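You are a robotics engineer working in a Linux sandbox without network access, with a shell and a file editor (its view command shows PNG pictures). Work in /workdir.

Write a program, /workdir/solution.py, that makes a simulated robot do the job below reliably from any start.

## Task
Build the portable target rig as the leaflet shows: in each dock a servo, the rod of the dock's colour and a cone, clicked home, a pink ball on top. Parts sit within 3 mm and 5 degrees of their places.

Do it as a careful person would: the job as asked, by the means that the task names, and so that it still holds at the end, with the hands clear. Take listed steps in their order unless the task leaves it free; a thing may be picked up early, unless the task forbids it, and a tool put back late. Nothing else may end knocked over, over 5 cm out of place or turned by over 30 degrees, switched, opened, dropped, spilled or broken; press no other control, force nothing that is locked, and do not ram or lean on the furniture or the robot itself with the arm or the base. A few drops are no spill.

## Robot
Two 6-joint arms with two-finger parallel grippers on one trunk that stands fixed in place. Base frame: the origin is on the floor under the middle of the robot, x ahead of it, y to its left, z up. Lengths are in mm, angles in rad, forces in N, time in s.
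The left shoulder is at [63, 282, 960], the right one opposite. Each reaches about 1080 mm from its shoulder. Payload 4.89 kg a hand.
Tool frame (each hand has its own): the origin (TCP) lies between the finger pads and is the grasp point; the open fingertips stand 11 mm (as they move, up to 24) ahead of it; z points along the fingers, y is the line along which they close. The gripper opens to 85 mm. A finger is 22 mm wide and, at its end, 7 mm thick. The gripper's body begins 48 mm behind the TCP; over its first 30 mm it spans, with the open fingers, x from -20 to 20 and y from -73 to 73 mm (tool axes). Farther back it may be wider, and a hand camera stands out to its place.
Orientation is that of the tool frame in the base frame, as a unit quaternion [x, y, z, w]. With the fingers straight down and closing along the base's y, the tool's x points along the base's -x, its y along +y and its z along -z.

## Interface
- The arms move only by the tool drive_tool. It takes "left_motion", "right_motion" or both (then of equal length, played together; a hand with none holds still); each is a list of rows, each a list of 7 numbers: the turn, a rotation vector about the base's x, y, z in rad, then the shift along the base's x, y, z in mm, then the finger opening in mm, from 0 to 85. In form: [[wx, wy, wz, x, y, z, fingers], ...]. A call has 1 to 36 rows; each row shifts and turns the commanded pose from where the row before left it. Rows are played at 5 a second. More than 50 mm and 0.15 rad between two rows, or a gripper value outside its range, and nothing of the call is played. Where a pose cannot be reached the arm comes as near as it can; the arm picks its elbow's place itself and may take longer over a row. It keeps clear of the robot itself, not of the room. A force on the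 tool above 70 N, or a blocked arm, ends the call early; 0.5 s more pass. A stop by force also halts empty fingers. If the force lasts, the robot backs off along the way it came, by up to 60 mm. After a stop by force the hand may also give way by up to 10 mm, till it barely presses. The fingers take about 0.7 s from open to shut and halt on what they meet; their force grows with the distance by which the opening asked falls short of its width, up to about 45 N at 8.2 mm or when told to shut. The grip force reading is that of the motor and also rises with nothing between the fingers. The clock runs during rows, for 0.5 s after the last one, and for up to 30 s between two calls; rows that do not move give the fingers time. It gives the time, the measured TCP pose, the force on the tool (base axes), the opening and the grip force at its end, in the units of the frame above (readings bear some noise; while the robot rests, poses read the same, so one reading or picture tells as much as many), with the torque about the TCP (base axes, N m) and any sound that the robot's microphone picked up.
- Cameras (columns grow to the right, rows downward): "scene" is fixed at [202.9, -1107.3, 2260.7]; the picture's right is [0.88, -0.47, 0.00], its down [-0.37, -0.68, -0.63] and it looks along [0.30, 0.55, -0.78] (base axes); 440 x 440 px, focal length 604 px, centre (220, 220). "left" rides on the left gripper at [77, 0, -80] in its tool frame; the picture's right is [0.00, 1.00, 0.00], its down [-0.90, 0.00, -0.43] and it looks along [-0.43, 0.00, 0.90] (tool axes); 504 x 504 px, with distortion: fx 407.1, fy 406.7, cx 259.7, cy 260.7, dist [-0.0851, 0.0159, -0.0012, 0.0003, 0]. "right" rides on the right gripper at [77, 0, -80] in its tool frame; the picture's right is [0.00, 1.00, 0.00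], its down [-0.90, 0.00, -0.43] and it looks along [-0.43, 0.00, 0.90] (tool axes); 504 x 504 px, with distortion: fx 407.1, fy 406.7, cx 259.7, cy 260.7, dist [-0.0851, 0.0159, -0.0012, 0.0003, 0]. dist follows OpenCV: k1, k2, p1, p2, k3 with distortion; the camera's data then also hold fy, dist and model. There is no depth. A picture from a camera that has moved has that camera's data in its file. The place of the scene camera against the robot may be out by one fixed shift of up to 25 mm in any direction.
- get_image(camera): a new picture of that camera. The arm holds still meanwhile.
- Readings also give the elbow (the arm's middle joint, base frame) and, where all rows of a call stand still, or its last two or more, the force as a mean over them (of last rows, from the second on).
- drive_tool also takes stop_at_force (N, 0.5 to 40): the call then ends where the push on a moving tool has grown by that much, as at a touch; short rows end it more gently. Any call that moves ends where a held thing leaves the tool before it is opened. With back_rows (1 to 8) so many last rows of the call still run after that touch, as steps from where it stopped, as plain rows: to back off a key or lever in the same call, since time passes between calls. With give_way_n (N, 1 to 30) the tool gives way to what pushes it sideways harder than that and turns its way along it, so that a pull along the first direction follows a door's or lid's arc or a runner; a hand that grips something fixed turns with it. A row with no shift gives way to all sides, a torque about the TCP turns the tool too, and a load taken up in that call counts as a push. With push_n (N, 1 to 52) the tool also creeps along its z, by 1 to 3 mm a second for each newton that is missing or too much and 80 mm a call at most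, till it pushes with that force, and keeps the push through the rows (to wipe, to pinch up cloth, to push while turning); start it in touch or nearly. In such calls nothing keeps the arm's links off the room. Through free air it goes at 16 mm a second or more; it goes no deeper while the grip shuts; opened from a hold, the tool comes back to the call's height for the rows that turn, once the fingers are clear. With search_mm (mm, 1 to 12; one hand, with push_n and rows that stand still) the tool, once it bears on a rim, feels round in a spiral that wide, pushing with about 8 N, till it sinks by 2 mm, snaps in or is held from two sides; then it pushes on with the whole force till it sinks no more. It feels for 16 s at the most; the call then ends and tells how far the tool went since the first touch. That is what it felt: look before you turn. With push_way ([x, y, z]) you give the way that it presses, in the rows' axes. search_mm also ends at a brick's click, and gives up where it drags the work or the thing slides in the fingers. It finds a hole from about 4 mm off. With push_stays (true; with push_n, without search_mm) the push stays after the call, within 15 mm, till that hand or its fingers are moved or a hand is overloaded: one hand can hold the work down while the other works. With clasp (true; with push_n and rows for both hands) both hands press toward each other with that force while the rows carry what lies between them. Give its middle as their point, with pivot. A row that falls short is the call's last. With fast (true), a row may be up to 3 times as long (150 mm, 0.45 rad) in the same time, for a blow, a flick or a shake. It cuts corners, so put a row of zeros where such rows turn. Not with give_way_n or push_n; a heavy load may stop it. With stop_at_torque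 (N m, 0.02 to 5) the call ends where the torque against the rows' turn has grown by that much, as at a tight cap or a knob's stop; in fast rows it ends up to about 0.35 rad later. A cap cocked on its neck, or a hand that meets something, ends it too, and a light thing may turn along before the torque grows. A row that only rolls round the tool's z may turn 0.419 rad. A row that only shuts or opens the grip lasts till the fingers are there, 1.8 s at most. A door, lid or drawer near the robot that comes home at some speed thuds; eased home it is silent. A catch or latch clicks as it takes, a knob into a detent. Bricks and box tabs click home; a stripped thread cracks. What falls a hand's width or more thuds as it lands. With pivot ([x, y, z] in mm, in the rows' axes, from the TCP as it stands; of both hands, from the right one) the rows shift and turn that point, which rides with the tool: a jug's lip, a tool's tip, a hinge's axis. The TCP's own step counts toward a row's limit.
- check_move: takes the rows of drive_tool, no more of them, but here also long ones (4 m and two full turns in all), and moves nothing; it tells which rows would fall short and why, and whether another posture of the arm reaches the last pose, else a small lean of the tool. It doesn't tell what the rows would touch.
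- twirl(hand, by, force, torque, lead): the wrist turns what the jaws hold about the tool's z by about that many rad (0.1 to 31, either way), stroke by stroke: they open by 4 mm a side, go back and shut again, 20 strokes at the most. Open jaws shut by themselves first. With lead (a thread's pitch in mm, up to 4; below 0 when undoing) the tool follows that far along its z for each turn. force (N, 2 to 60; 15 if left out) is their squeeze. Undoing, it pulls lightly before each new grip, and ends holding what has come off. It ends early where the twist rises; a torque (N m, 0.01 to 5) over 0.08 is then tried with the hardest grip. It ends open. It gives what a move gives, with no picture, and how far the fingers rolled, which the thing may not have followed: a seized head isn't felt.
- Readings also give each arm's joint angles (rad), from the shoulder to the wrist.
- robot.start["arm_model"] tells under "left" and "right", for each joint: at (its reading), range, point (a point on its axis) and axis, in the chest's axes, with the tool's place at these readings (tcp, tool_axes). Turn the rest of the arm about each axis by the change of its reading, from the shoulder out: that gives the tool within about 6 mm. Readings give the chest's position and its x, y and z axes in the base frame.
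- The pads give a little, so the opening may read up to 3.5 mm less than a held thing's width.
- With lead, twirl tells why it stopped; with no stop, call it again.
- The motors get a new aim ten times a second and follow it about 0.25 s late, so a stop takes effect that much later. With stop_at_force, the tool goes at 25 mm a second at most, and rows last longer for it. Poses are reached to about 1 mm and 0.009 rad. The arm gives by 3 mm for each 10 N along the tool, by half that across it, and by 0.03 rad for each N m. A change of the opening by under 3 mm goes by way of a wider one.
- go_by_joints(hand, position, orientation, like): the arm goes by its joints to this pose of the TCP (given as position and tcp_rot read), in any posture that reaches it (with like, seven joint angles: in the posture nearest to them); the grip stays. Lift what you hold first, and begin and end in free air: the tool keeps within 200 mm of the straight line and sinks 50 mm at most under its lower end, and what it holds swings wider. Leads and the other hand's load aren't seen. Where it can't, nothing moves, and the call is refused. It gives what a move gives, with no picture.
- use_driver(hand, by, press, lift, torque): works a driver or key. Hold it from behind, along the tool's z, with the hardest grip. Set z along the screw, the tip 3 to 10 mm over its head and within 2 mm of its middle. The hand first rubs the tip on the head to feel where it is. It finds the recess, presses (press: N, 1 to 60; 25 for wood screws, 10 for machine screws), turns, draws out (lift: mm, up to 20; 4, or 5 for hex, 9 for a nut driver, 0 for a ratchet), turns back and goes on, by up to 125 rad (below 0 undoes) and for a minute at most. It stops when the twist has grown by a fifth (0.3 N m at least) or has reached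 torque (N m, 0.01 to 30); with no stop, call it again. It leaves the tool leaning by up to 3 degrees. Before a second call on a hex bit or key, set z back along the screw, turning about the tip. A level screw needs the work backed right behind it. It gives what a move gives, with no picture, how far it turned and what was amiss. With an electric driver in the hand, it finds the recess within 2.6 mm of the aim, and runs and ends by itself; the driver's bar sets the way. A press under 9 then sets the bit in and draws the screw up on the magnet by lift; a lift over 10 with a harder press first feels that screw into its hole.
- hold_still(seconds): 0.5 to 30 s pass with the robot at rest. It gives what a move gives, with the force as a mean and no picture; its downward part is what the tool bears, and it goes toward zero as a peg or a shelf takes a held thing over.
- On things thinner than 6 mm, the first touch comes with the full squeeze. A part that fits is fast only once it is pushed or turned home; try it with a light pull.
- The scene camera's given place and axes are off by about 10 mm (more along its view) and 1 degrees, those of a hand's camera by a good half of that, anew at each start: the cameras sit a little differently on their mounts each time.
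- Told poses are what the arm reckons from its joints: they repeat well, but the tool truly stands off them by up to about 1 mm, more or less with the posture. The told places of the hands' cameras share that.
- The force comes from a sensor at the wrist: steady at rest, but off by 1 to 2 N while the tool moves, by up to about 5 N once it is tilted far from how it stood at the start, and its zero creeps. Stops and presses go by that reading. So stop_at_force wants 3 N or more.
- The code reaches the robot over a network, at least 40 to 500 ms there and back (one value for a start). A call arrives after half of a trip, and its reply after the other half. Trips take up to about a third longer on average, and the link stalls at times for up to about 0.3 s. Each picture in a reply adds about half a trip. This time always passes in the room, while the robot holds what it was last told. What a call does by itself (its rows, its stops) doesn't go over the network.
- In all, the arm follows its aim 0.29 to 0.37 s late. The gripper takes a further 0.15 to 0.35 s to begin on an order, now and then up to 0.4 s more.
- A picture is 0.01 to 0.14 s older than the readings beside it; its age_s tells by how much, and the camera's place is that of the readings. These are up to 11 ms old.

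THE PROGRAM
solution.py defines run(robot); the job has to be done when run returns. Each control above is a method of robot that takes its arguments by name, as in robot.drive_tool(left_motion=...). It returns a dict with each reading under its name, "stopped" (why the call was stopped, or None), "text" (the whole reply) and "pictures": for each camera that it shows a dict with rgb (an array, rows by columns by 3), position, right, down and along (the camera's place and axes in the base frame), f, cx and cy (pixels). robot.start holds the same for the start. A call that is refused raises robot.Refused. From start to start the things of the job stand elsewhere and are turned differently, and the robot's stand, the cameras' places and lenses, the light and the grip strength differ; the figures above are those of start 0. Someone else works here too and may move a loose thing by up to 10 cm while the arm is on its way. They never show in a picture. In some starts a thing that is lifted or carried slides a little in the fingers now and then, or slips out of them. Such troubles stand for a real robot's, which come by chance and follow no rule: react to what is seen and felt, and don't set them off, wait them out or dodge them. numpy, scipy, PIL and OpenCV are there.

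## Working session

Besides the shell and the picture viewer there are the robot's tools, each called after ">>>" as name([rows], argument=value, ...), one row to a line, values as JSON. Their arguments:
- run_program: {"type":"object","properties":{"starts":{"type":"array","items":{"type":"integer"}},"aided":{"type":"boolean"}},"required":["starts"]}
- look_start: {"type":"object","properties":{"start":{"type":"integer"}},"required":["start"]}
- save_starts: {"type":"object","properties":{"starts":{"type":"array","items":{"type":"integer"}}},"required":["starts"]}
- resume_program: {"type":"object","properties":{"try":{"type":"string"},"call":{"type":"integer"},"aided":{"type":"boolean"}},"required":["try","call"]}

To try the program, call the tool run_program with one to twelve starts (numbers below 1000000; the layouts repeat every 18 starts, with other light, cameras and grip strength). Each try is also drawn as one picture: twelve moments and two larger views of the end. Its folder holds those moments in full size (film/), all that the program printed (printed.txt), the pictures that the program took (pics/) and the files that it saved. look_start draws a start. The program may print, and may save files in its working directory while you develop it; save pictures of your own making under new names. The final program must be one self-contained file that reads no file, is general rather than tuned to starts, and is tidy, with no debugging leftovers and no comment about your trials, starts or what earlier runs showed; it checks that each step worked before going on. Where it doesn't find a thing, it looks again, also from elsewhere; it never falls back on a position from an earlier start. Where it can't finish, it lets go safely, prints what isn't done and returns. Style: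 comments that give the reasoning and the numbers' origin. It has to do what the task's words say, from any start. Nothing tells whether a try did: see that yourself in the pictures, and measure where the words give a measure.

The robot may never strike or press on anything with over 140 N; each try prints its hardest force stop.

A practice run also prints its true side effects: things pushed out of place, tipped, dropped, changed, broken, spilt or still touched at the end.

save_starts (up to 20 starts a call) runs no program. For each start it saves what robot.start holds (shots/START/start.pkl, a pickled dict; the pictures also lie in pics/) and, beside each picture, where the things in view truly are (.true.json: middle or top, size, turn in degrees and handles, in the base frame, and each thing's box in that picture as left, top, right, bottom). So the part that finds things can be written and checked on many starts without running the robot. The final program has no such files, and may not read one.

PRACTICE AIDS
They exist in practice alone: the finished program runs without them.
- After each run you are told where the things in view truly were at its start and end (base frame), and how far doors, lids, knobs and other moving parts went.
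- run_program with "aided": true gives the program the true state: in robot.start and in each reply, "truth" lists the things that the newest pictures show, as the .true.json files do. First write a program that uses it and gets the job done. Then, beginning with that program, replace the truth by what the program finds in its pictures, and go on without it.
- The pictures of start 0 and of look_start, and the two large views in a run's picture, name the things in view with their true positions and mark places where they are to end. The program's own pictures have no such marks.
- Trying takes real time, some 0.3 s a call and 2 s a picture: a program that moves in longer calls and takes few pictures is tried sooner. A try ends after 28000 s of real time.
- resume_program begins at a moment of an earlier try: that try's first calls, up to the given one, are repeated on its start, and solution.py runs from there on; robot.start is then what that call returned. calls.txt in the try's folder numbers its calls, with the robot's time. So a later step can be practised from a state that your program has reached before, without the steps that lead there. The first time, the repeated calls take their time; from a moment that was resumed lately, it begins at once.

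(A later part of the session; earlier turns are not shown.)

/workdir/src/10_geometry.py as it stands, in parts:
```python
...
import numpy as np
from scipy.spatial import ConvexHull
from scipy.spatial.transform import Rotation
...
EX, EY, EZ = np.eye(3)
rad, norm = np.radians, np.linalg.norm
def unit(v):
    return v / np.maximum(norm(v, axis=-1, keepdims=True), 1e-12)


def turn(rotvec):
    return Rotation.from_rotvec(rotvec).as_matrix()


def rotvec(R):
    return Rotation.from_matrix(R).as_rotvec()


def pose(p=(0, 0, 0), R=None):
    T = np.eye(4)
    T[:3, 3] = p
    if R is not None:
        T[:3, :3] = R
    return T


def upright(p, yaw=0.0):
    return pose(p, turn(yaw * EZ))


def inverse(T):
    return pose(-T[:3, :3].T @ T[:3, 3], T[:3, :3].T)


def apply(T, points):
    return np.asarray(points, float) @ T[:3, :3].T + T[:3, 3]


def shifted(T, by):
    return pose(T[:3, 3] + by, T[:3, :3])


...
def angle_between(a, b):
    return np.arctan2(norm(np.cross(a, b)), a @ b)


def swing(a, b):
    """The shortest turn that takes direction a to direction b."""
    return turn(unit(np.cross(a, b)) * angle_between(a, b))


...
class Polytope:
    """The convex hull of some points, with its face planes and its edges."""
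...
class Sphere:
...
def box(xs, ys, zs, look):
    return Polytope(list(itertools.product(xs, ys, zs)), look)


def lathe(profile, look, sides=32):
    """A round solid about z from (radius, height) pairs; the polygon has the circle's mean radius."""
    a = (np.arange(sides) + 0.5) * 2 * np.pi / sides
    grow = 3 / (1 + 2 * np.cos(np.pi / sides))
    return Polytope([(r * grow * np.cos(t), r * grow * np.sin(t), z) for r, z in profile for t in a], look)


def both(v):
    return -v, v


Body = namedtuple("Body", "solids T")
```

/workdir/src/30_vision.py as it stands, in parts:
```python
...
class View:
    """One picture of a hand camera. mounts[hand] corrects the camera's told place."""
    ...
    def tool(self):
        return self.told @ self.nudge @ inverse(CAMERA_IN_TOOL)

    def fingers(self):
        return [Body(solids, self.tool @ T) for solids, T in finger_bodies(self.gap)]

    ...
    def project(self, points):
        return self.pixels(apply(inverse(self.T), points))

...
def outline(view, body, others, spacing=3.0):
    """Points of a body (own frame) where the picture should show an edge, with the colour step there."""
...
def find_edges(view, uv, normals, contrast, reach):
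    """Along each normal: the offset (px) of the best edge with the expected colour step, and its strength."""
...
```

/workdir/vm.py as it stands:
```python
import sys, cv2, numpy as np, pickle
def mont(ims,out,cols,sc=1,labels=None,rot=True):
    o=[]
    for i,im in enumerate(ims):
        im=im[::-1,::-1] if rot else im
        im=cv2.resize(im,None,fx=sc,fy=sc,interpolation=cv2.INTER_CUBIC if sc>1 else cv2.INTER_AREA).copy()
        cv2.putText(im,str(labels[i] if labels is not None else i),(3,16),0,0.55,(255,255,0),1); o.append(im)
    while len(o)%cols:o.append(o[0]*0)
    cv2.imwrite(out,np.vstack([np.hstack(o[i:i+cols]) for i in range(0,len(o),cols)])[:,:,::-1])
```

View /workdir/v/a.png

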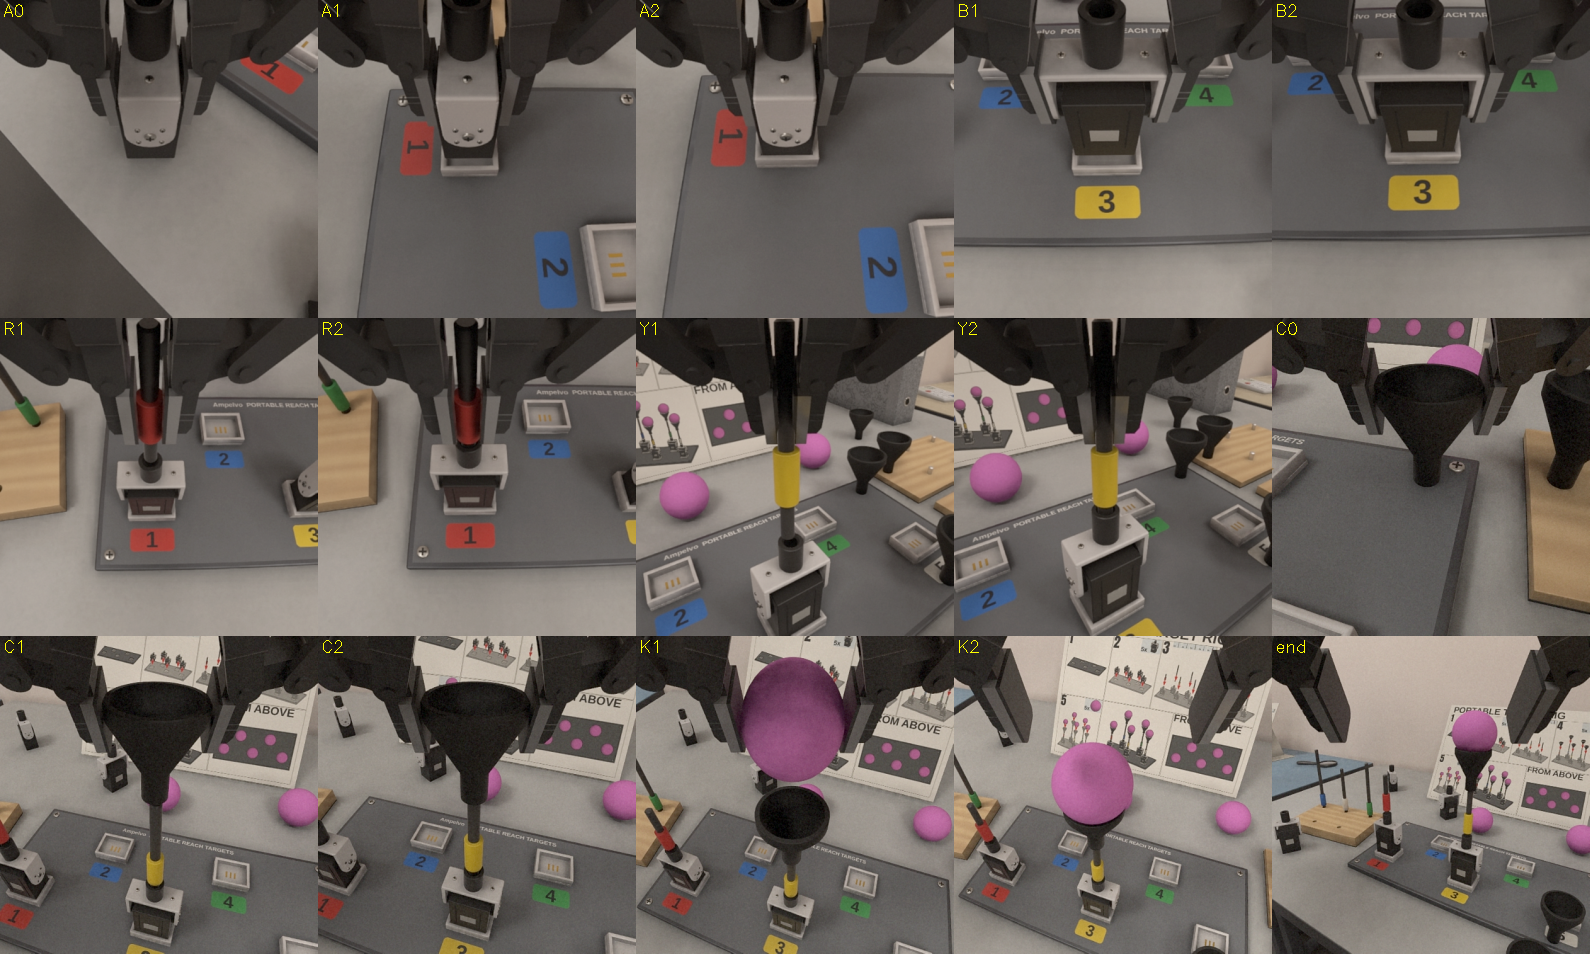

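```bash
cd /workdir
cat > src/20_models.py <<'E'


# ---------------------------------------------------------------------------
# The kit. Sizes were measured in close pictures; each part's origin is the
# middle of its foot (a ball's: its centre), with z along its axis.
# ---------------------------------------------------------------------------
TABLE_Z = 740.0
PLATE_HALF, PLATE_H = (94.3, 199.4), 10.0
DOCK_AT = {"red": (-35, 150), "blue": (45, 75), "yellow": (-35, 0), "green": (45, -75), "white": (-35, -150)}
DOCK_FLOOR, DOCK_RIM, LABEL_BEFORE_DOCK = 13.0, 20.3, 34.0
ROD_LENGTH = {"red": 90, "blue": 170, "yellow": 110, "green": 150, "white": 130}
SERVO_H, SOCKET_FLOOR = 83.5, 64.0
CONE_H, CONE_R, CONE_BORE = 57.6, 24.4, 17.0
BALL_R, BALL_IN_CONE = 29.0, 78.0
TRAY_H, RACK_H, RACK_FLOOR = 12.0, 22.0, 2.0


def plate_solids():
    solids = [box(both(PLATE_HALF[0]), both(PLATE_HALF[1]), (0, PLATE_H), "plate")]
    rim = (DOCK_RIM - 0.1, DOCK_RIM)
    for colour, (x, y) in DOCK_AT.items():
        label = [(x - LABEL_BEFORE_DOCK + sx * u, y + sy * v, z) for sx in (-1, 1) for sy in (-1, 1)
                 for u, v in ((9.9, 16.1), (8.9, 18.5), (6.6, 19.5)) for z in (PLATE_H, PLATE_H + 0.1)]
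        solids += [Polytope(label, colour), box((x - 16.8, x + 16.8), (y - 20.8, y + 20.8), (PLATE_H, rim[0]), "wall")]
        for s in (-1, 1):
            solids += [box((x + s * 14, x + s * 16.8), (y - 20.8, y + 20.8), rim, "white"),
                       box((x - 14, x + 14), (y + s * 18, y + s * 20.8), rim, "white")]
    return solids


def servo_solids():
    """A black case and socket, and a pale bracket that hangs on a black hub."""
    half, full = np.linspace(0, np.pi, 9), np.arange(16) * np.pi / 8
    arm = [(-10.4, 60.6), (10.4, 60.6)] + [(10.4 * np.cos(a), 38.2 - 10.4 * np.sin(a)) for a in half]
    return [box(both(17.35), both(13.4), (0, 49.6), "black"),
            lathe([(7.75, 63.4), (7.75, SERVO_H - 0.5), (7.25, SERVO_H)], "black", 24),
            box(both(23.9), both(10.4), (60.6, 63.4), "bracket"),
            Polytope([(x, 9.8 * np.cos(a), 38.2 + 9.8 * np.sin(a)) for x in both(21.1) for a in full], "black"),
            *(Polytope([(s * x, y, z) for x in (21.1, 23.9) for y, z in arm], "bracket") for s in (-1, 1))]


def rod_solids(colour):
    top = ROD_LENGTH[colour]
    return [lathe([(3.2, 0), (4, 0.8), (4, 26.5)], "black", 16),
            lathe([(6, 26.5), (6.5, 27), (6.5, 55.9), (6, 56.4)], colour, 16),
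            lathe([(4, 56.4), (4, top - 0.8), (3.2, top)], "black", 16)]


PLATE = plate_solids()
SOLIDS = {
    "servo": servo_solids(),
    "cone": [lathe([(7.75, 0), (7.75, 17.5)], "black", 24),
             lathe([(7.75, 17.5), (CONE_R, 49.8), (CONE_R, CONE_H)], "black")],
    "ball": [Sphere(BALL_R, "pink")],
    **{colour: rod_solids(colour) for colour in ROD_LENGTH},
}

# Simpler hulls for keeping clear: a block is (half x, half y), a round is (lower radius, upper radius).
Hull = namedtuple("Hull", "form a b low high")
HULLS = {
    "servo": [Hull("block", 17.5, 13.5, 0, 50), Hull("block", 24, 10.5, 28, 63.5), Hull("round", 8, 8, 63, SERVO_H)],
    "cone": [Hull("round", 8, 8, 0, 17.5), Hull("round", 8, CONE_R, 17.5, 50), Hull("round", CONE_R, CONE_R, 50, CONE_H)],
    "ball": [Hull("ball", BALL_R, BALL_R, -BALL_R, BALL_R)],
    **{colour: [Hull("round", 4, 4, 0, top), Hull("round", 6.5, 6.5, 26.5, 56.5)] for colour, top in ROD_LENGTH.items()},
}


def hull_distance(hull, p):
    if hull.form == "ball":
        return norm(p, axis=-1) - hull.a
    height = np.maximum(hull.low - p[..., 2], p[..., 2] - hull.high)
    if hull.form == "block":
        gaps = np.stack([np.abs(p[..., 0]) - hull.a, np.abs(p[..., 1]) - hull.b, height], -1)
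    else:
        slope = (hull.b - hull.a) / (hull.high - hull.low)
        radius = hull.a + slope * (np.clip(p[..., 2], hull.low, hull.high) - hull.low)
        gaps = np.stack([(np.hypot(p[..., 0], p[..., 1]) - radius) / np.hypot(1, slope), height], -1)
    return norm(np.maximum(gaps, 0), axis=-1) + np.minimum(gaps.max(-1), 0)


def beads(a, b, radius, spacing):
    """Spheres (x, y, z, radius) in a row from a to b."""
    points = np.linspace(a, b, int(np.ceil(norm(np.subtract(b, a)) / spacing)) + 1)
    return np.c_[points, np.full(len(points), radius)]


# A carried part, as spheres that fill it.
BEADS = {
    "servo": np.vstack([beads((-8, 0, 12), (8, 0, 12), 18, 20), beads((-13, 0, 36), (13, 0, 36), 16, 15),
                        beads((-15, 0, 55), (15, 0, 55), 14, 15), [(0, 0, 75, 11)]]),
    "cone": np.array([(0, 0, 7, 10), (0, 0, 22, 13), (0, 0, 36, 19)]
                     + [(14 * np.cos(a), 14 * np.sin(a), 50, 12) for a in np.arange(6) * np.pi / 3]),
    "ball": np.array([(0, 0, 0, BALL_R)]),
    **{colour: beads((0, 0, 4), (0, 0, top - 4), 7, 10) for colour, top in ROD_LENGTH.items()},
}


class Part:
    """shape is 'servo', 'cone', 'ball' or a rod's colour; dock is where it is fitted, if it is."""

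    def __init__(self, shape, T, dock=None):
        self.shape, self.T, self.dock = shape, T, dock
        self.kind = "rod" if shape in ROD_LENGTH else shape
        self.name = f"{shape} rod" if self.kind == "rod" else shape

    @property
    def body(self):
        return Body(SOLIDS[self.shape], self.T)

    @property
    def middle(self):
        return apply(self.T, middle_of(self.shape))

    @property
    def lean(self):
        return 0.0 if self.kind == "ball" else angle_between(self.T[:3, 2], EZ)


def middle_of(shape):
    hulls = HULLS[shape]
    return EZ * (min(h.low for h in hulls) + max(h.high for h in hulls)) / 2


# ---------------------------------------------------------------------------
# The hand
# ---------------------------------------------------------------------------
FULL_GAP = 85.0
FINGERS_DOWN = np.diag([-1.0, 1.0, -1.0])
CAMERA_IN_TOOL = pose((76.7, 0, -79.7), turn(-np.arcsin(0.4307) * EY) @ turn(np.pi / 2 * EZ))


def fingertip(gap):
    """How far the tips stand ahead of the TCP: they swing on 57.5 mm links, from 11 mm (open) to 24 mm (shut)."""
    return np.sqrt(57.5 ** 2 - (gap / 2 - 5.6) ** 2) - 33


# One finger as the camera sees it, from the inner edge of its tip: pad, pad carrier and linkage.
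FINGER = [box(both(11.3), (0, 7), (-38, 0), "finger"), box(both(8), (6, 15), (-40, -4), "finger"),
          Polytope([(x, y, z) for x in both(20) for y, z in ((1, -40), (8, -35), (33, -42), (48, -85), (-3, -85))],
                   "finger")]


def finger_bodies(gap):
    return [(FINGER, upright((0, side * gap / 2, fingertip(gap)), yaw)) for side, yaw in ((1, 0), (-1, np.pi))]


def hand_spheres(gap):
    """The gripper with its camera as spheres in the tool frame."""
    y, tip = gap / 2, fingertip(gap)
    elbow = (0, 55 + 7 * gap / FULL_GAP, -82 - 4 * gap / FULL_GAP)
    finger = np.vstack(
        [beads((x, y + 3.5, tip - 3.5), (x, y + 3.5, tip - 34), 4.2, 8) for x in (-7.5, 0, 7.5)]
        + [[(x, y + v, tip - 0.7, 0.7) for x in both(10) for v in (0.7, 6.3)],
           beads((0, y + 8, tip - 12), (0, y + 9, tip - 36), 8, 9)]
        + [beads((x, y + 9, tip - 46), (x, 14, -82), 9, 12) for x in both(12)]
        + [beads((x, y + 22, tip - 50), np.add(elbow, (x, 0, 0)), 11, 12) for x in both(6)])
    trunk = np.vstack([beads((x, -16, -60), (x, 16, -60), 12, 11) for x in (-9, 0, 9)]
                      + [beads((0, -42, -88), (0, 42, -88), 24, 21), beads((0, 0, -118), (0, 0, -150), 43, 32),
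                         beads((-36, 0, -88), (-36, 0, -102), 26, 14),
                         beads((40, 0, -112), (70, 0, -98), 9, 10), [(83, 0, -92, 22)]])
    return np.vstack([finger, finger * (1, -1, 1, 1), trunk])
E
cat > src/40_arm.py <<'E'


# ---------------------------------------------------------------------------
# Arm kinematics and keeping clear
# ---------------------------------------------------------------------------
HANDS = {"left": 1, "right": -1}


def cross(a, b):
    return np.stack([a[..., i] * b[..., j] - a[..., j] * b[..., i] for i, j in ((1, 2), (2, 0), (0, 1))], -1)


def dot(a, b):
    return (a * b).sum(-1)


class Arm:
    """Closed-form model of one arm, elbow up, with its lengths taken from robot.start["arm_model"].

    Angles: heading of the arm's plane, shoulder (from upright), elbow (from straight),
    wrist pitch (from level), wrist lean (out of the plane), roll of the tool."""

    # The joints' ranges less a margin; the elbow keeps 6 mm of reach in hand, and the lean
    # stays well away from 90 degrees, where the wrist is singular.
    LOW = np.array([-1.7, -0.9, 0.24, -1.3, -1.2, -2.95])
    HIGH = np.array([1.7, 1.5, 2.5, 1.6, 1.2, 2.95])

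    def __init__(self, hand, start):
        model = start["arm_model"][hand]
        base, _, _, elbow, wrist, lean, roll = np.array(model["point"], float)
        across, pitch_axis = np.array(model["axis"][1]), np.array(model["axis"][5])
        self.side = HANDS[hand]
        self.base = base + start["chest position"]
        self.upper, self.fore = (norm(np.cross(v, across)) for v in (elbow - base, wrist - elbow))
        self.offset = (lean - base) @ across
        self.knuckle = abs((roll - lean) @ pitch_axis)
        self.tool = norm(np.array(model["tcp"]) - lean - pitch_axis * ((roll - lean) @ pitch_axis))

    def solve(self, Ts):
        """Angles for a stack of tool poses, and which of the poses can be reached."""
        z, x = Ts[:, :3, 2], Ts[:, :3, 0]
        to = Ts[:, :3, 3] - self.tool * z - self.base
        plane = np.arctan2(to[:, 1], to[:, 0]) - np.arcsin(np.clip(self.offset / norm(to[:, :2], axis=1), -1, 1))
        ahead, across = self.axes(plane)
        knuckle = unit(cross(z, across))
        wrist = to - self.knuckle * knuckle
        out, up = dot(wrist, ahead), wrist[:, 2]
        elbow = np.arccos(np.clip((out ** 2 + up ** 2 - self.upper ** 2 - self.fore ** 2)
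                                  / (2 * self.upper * self.fore), -1, 1))
        shoulder = np.arctan2(out, up) - np.arctan2(self.fore * np.sin(elbow), self.upper + self.fore * np.cos(elbow))
        q = np.c_[plane, shoulder, elbow, np.arctan2(knuckle[:, 2], dot(knuckle, ahead)),
                  np.arcsin(np.clip(dot(z, across), -1, 1)), np.arctan2(dot(cross(-knuckle, x), z), dot(-knuckle, x))]
        return q, ((q > self.LOW) & (q < self.HIGH)).all(1) & (q[:, 1:4].sum(1) < 4.6)

    @staticmethod
    def axes(plane):
        c, s = np.cos(plane), np.sin(plane)
        return np.c_[c, s, 0 * c], np.c_[-s, c, 0 * c]

    def place(self, q):
        """Tool poses for a stack of angles, and spheres round the arm's links."""
        ahead, across = self.axes(q[:, 0])
        cos, sin = np.cos(q)[:, :, None], np.sin(q)[:, :, None]
        bend = (q[:, 1] + q[:, 2])[:, None]
        elbow = self.base + self.upper * (sin[:, 1] * ahead + cos[:, 1] * EZ)
        wrist = elbow + self.fore * (np.sin(bend) * ahead + np.cos(bend) * EZ)
        knuckle = cos[:, 3] * ahead + sin[:, 3] * EZ
        z = -cos[:, 4] * cross(knuckle, across) + sin[:, 4] * across
        x = -cos[:, 5] * knuckle - sin[:, 5] * cross(z, knuckle)
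        inner = wrist + self.offset * across
        head = inner + self.knuckle * knuckle
        Ts = np.tile(np.eye(4), (len(q), 1, 1))
        Ts[:, :3] = np.stack([x, cross(z, x), z, head + self.tool * z], -1)
        # Housings: 40 mm round the wrist joints and forearm, 60 mm at the elbow, and 6 mm to spare.
        links = [(elbow, elbow + self.offset * across, 66, 3), (elbow, wrist, 48, 11),
                 (wrist - 0.16 * self.offset * across, inner, 48, 5), (inner - 20 * knuckle, head, 47, 5),
                 (head - 20 * z, head + 70 * z, 47, 4)]
        centres = np.concatenate([np.linspace(a, b, n, axis=1) for a, b, _, n in links], 1)
        return Ts, centres, np.concatenate([np.full(n, r) for _, _, r, n in links])

    def spheres(self, q, carried):
        """Centres and radii of the arm's spheres and of those that its tool carries."""
        Ts, centres, radii = self.place(q)
        moved = carried[:, :3] @ Ts[:, :3, :3].transpose(0, 2, 1) + Ts[:, None, :3, 3]
        return np.concatenate([moved, centres], 1), np.r_[carried[:, 3], radii]


class Grid:
    """A map of the table's part of the room, 2 mm a cell; rows run along x."""

    CELL, ORIGIN, SHAPE = 2.0, np.array([540.0, -780.0]), (330, 760)

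    @classmethod
    def points(cls, z):
        xy = np.indices(cls.SHAPE).transpose(1, 2, 0) * cls.CELL + cls.ORIGIN
        return np.dstack([xy, np.full(cls.SHAPE, z)])

    @classmethod
    def read(cls, image, points):
        cell = np.clip(np.rint((np.asarray(points)[..., :2] - cls.ORIGIN) / cls.CELL).astype(int), 0,
                       np.array(cls.SHAPE) - 1)
        return image[cell[..., 0], cell[..., 1]]

    @classmethod
    def grow(cls, image, mm):
        size = 2 * int(np.ceil(mm / cls.CELL)) + 1
        return cv2.dilate(image, cv2.getStructuringElement(cv2.MORPH_ELLIPSE, (size, size)))


class Room:
    """What there is to bump into: a height map of the flat things, and hulls at poses."""

    FAR = 30.0  # clearances are not told apart beyond this

    def __init__(self, ground, hulls):
        self.ground, self.hulls = ground, hulls

    def clearance(self, centres, radii):
        """The least free distance for each row of spheres."""
        least = np.minimum((centres[..., 2] - radii - Grid.read(self.ground, centres)).min(1), self.FAR)
        flat, flat_radii = centres.reshape(-1, 3), np.tile(radii, len(centres))
        for hulls, T in self.hulls:
            size = [max(h.a if h.form == "block" else max(h.a, h.b) for h in hulls), max(max(h.b, h.a * (
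                h.form != "block")) for h in hulls)]
            corners = apply(T, list(itertools.product(both(size[0]), both(size[1]), (
                min(h.low for h in hulls), max(h.high for h in hulls)))))
            near = np.arange(len(flat))
            for axis in (1, 0, 2):
                value, slack = flat[near, axis], flat_radii[near] + self.FAR
                near = near[(value > corners[:, axis].min() - slack) & (value < corners[:, axis].max() + slack)]
            if len(near):
                local = apply(inverse(T), flat[near])
                distance = np.min([hull_distance(h, local) for h in hulls], 0) - flat_radii[near]
                np.minimum.at(least, near // len(radii), distance)
        return least


def line_poses(A, B, step, turn_step=0.1):
    """Poses on the straight way from A (left out) to B."""
    spin, shift = rotvec(B[:3, :3] @ A[:3, :3].T), B[:3, 3] - A[:3, 3]
    count = int(max(1, np.ceil(norm(shift) / step), np.ceil(norm(spin) / turn_step)))
    return np.array([pose(A[:3, 3] + s * shift, turn(s * spin) @ A[:3, :3]) for s in np.arange(1, count + 1) / count])


def joint_line(arm, a, b, step):
    """Angles from a (left out) to b, so dense that no part of the hand moves by more than about step."""
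    Ts = arm.place(np.linspace(a, b, 9))[0]
    travel = norm(np.diff(Ts[:, :3, 3], axis=0), axis=1).max() * 8 + 120 * np.abs(b - a)[3:].sum()
    return np.linspace(a, b, int(np.ceil(travel / step)) + 2)[1:]


def find_way(arm, room, carried, start, goal, margin=14.0):
    """Corner angles of a free way between two sets of angles, or None.

    Lines in joint space cannot leave the arm's range. The way is taken directly, else over raised and
    drawn-back copies of its ends, else over scattered postures. It keeps the margin, except that close
    to an end it may be as tight as that end is."""
    ends = np.array([start, goal])
    end_poses = arm.place(ends)[0]
    end_room = np.minimum(room.clearance(*arm.spheres(ends, carried)) - 1.5, margin)

    def free(a, b):
        q = joint_line(arm, a, b, 12)
        away = np.abs(q[:, None] - ends).max(2) * 700
        needed = np.minimum(end_room + 0.1 * np.maximum(away - 25, 0), margin).min(1)
        return (room.clearance(*arm.spheres(q, carried)) >= needed).all()

    if free(start, goal):
        return [goal]
    copies = []
    for T in end_poses:
        inward = unit((arm.base - T[:3, 3]) * (1, 1, 0))
        copies += [shifted(T, up * EZ + back * inward) for up in (0, 40, 90, 150, 220, 300) for back in (0, 50, 120, 220)]
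    q, reachable = arm.solve(np.array(copies))
    random = np.random.default_rng(0)
    blends = start + (goal - start) * random.random((150, 1))
    scattered = np.clip(blends + random.normal(size=(150, 6)) * (0.2, 0.3, 0.4, 0.3, 0.3, 0.5), arm.LOW, arm.HIGH)
    for extra in (q[reachable], np.vstack([q[reachable], scattered])):
        extra = extra[room.clearance(*arm.spheres(extra, carried)) >= margin]
        nodes = np.vstack([ends, extra])
        at = arm.place(nodes)[0][:, :3, 3]
        cost = norm(at[:, None] - at, axis=2) + 100 * norm(nodes[:, None] - nodes, axis=2) + 40
        cost[0, 1] = cost[1, 0] = 0
        checked = set()
        # Lazy search: take the cheapest way, check its legs, drop one that is blocked, and again.
        for _ in range(250):
            before = dijkstra(cost, indices=0, return_predecessors=True)[1]
            way = [1]
            while before[way[-1]] >= 0:
                way.append(before[way[-1]])
            if len(way) == 1:
                break
            for a, b in zip(way[1:], way):
                if (a, b) not in checked and not free(nodes[a], nodes[b]):
                    cost[a, b] = cost[b, a] = 0
                    break
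                checked.add((a, b))
            else:
                return list(nodes[way[-2::-1]])
    return None


def aimed(target, distance, azimuth, pitch, roll=0.0):
    """The tool pose whose camera looks at target from that far, pitch degrees off straight down."""
    along = turn(rad(azimuth) * EZ) @ turn(-rad(pitch) * EY) @ -EZ
    R = turn(rad(azimuth) * EZ) @ swing(FINGERS_DOWN @ CAMERA_IN_TOOL[:3, 2], turn(-rad(pitch) * EY) @ -EZ)
    R = turn(rad(roll) * along) @ R @ FINGERS_DOWN
    return pose(np.asarray(target, float) - distance * along - R @ CAMERA_IN_TOOL[:3, 3], R)
E
sed -i 's/^from scipy.spatial import ConvexHull/from scipy.sparse.csgraph import dijkstra\nfrom scipy.spatial import ConvexHull/' src/10_geometry.py
cat > build.py <<'E'
import glob,sys
def source(files=None): return ''.join(open(f).read() for f in files or sorted(glob.glob('/workdir/src/*.py')))
if __name__=='__main__':
    s=source()+''.join('\n\n'+open(f).read() for f in sys.argv[1:])
    compile(s,'solution.py','exec'); open('/workdir/solution.py','w').write(s); print(len(s.splitlines()),'lines')
E
cat > dev.py <<'E'
import os; os.environ['OMP_NUM_THREADS']=os.environ['OPENBLAS_NUM_THREADS']='1'
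import glob,pickle,time,sys,json
for _f in sorted(glob.glob('/workdir/src/*.py')): exec(compile(open(_f).read(),_f,'exec'))
from vm import mont
np.set_printoptions(precision=2,suppress=True,linewidth=170)
def draw(view,bodies,others=(),k=2,crop=None,gamma=0.65):
    im=cv2.resize((255*(view.rgb/255)**gamma).astype(np.uint8),None,fx=k,fy=k,interpolation=cv2.INTER_CUBIC)
    for b in bodies:
        l=outline(view,b,[o for o in list(others)+list(bodies) if o.T is not b.T]+view.fingers())
        if not len(l.points): continue
        uv=view.project(apply(b.T,l.points))
        off,st=find_edges(view,uv,l.normals,l.contrast,3)
        for p,o,s in zip(uv,off,st):
            q=np.round((p+.5)*k-.5).astype(int); im[max(q[1],0):q[1]+1+(k>1.5),max(q[0],0):q[0]+1+(k>1.5)]=(0,255,0) if abs(o)<1.3 and s>.1 else (255,0,0)
    if crop is not None:
        c,w=crop; c=np.round(view.project(c)*k).astype(int); im=cv2.copyMakeBorder(im,w,w,w,w,cv2.BORDER_CONSTANT); c=np.clip(c,0,int(504*k)-1); im=im[c[1]:c[1]+2*w,c[0]:c[0]+2*w]
    return im
E
cat > t.py <<'E'
from dev import *
st=pickle.load(open('shots/0/start.pkl','rb'))
arms={h:Arm(h,st) for h in HANDS}
for a in arms.values(): print(vars(a))
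print(CAMERA_IN_TOOL)
mounts,TP,nud,fs=pickle.load(open('cal0.pkl','rb'))
S=pickle.load(open('runs/004_start0/views.pkl','rb'))
def tp(r,h): return pose(r[h+'_position'],Rotation.from_quat(r[h+'_tcp_rot']).as_matrix())
for s in S[:18:3]:
    h=s['hand'];T=tp(s['read'],h); q,ok=arms[h].solve(T[None]); j=np.array(s['read'][h+'_joint angles'])
    print(h,ok,q[0],(q[0,1]-j[1]).round(4),(q[0,2]-j[3]).round(4),(q[0,1:4].sum()-j[4]).round(4),j[5:],np.abs(arms[h].place(q)[0][0]-T).max().round(6))
ims=[]
for i in(23,24,25):
    s=S[i]; v=View(s['pic'],'right',85,mounts); T=tp(s['read'],'left'); q,_=arms['left'].solve(T[None])
    c,r=arms['left'].spheres(q,hand_spheres(s['read']['left_finger_gap'])); c=c[0]; k=2.4
    im=cv2.resize((255*(v.rgb/255)**.5).astype(np.uint8),None,fx=k,fy=k,interpolation=cv2.INTER_CUBIC); m=np.zeros(im.shape[:2],np.uint8)
    for p,rr in zip(c,r):
        d=apply(inverse(v.T),p)[2]; cv2.circle(m,tuple(map(int,(v.project(p)+.5)*k)),int(rr*407/d*k),1,-1)
    cv2.drawContours(im,cv2.findContours(m,cv2.RETR_LIST,cv2.CHAIN_APPROX_NONE)[0],-1,(0,255,0),1); ims.append(im[380:,340:900])
mont(ims,'v/a.png',3)
E
python3 t.py
```

```text
{'side': 1, 'base': array([ 59.9, 420.1, 960. ]), 'upper': np.float64(424.97239534863246), 'fore': np.float64(391.99530683038233), 'offset': np.float64(-134.03455999999997), 'knuckle': np.float64(99.98572), 'tool': np.float64(242.1299989905493)}
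{'side': -1, 'base': array([  59.9, -419.9,  960. ]), 'upper': np.float64(425.0468666100834), 'fore': np.float64(392.09906317595306), 'offset': np.float64(134.03155999999998), 'knuckle': np.float64(100.00197999999993), 'tool': np.float64(242.03000549543214)}
[[  0.    -0.9   -0.43  76.7 ]
 [  1.     0.     0.     0.  ]
 [  0.    -0.43   0.9  -79.7 ]
 [  0.     0.     0.     1.  ]]
left [ True] [-0.34  0.67  0.99 -0.   -0.   -0.34] 0.0001 -0.0008 0.0003 [1.57 0.34] 0.0
left [ True] [-0.16  0.85  0.91 -0.   -0.16  1.59] -0.0002 0.0003 -0.0006 [ 1.41 -1.59] 0.0
left [ True] [-0.5   0.68  1.38  0.28  0.49  1.22] 0.0004 -0.0002 -0.0007 [ 2.06 -1.22] 0.0
right [ True] [ 0.34  0.68  0.98 -0.01  0.    0.34] 0.0002 -0.0001 0.002 [1.57 0.34] 0.0
right [ True] [ 0.16  0.84  0.92  0.    0.16 -1.59] -0.0011 0.001 0.0023 [ 1.41 -1.58] 0.0
right [ True] [ 0.5   0.68  1.38  0.28 -0.49 -1.22] -0.0 0.0017 0.0007 [ 2.06 -1.22] 0.0
```

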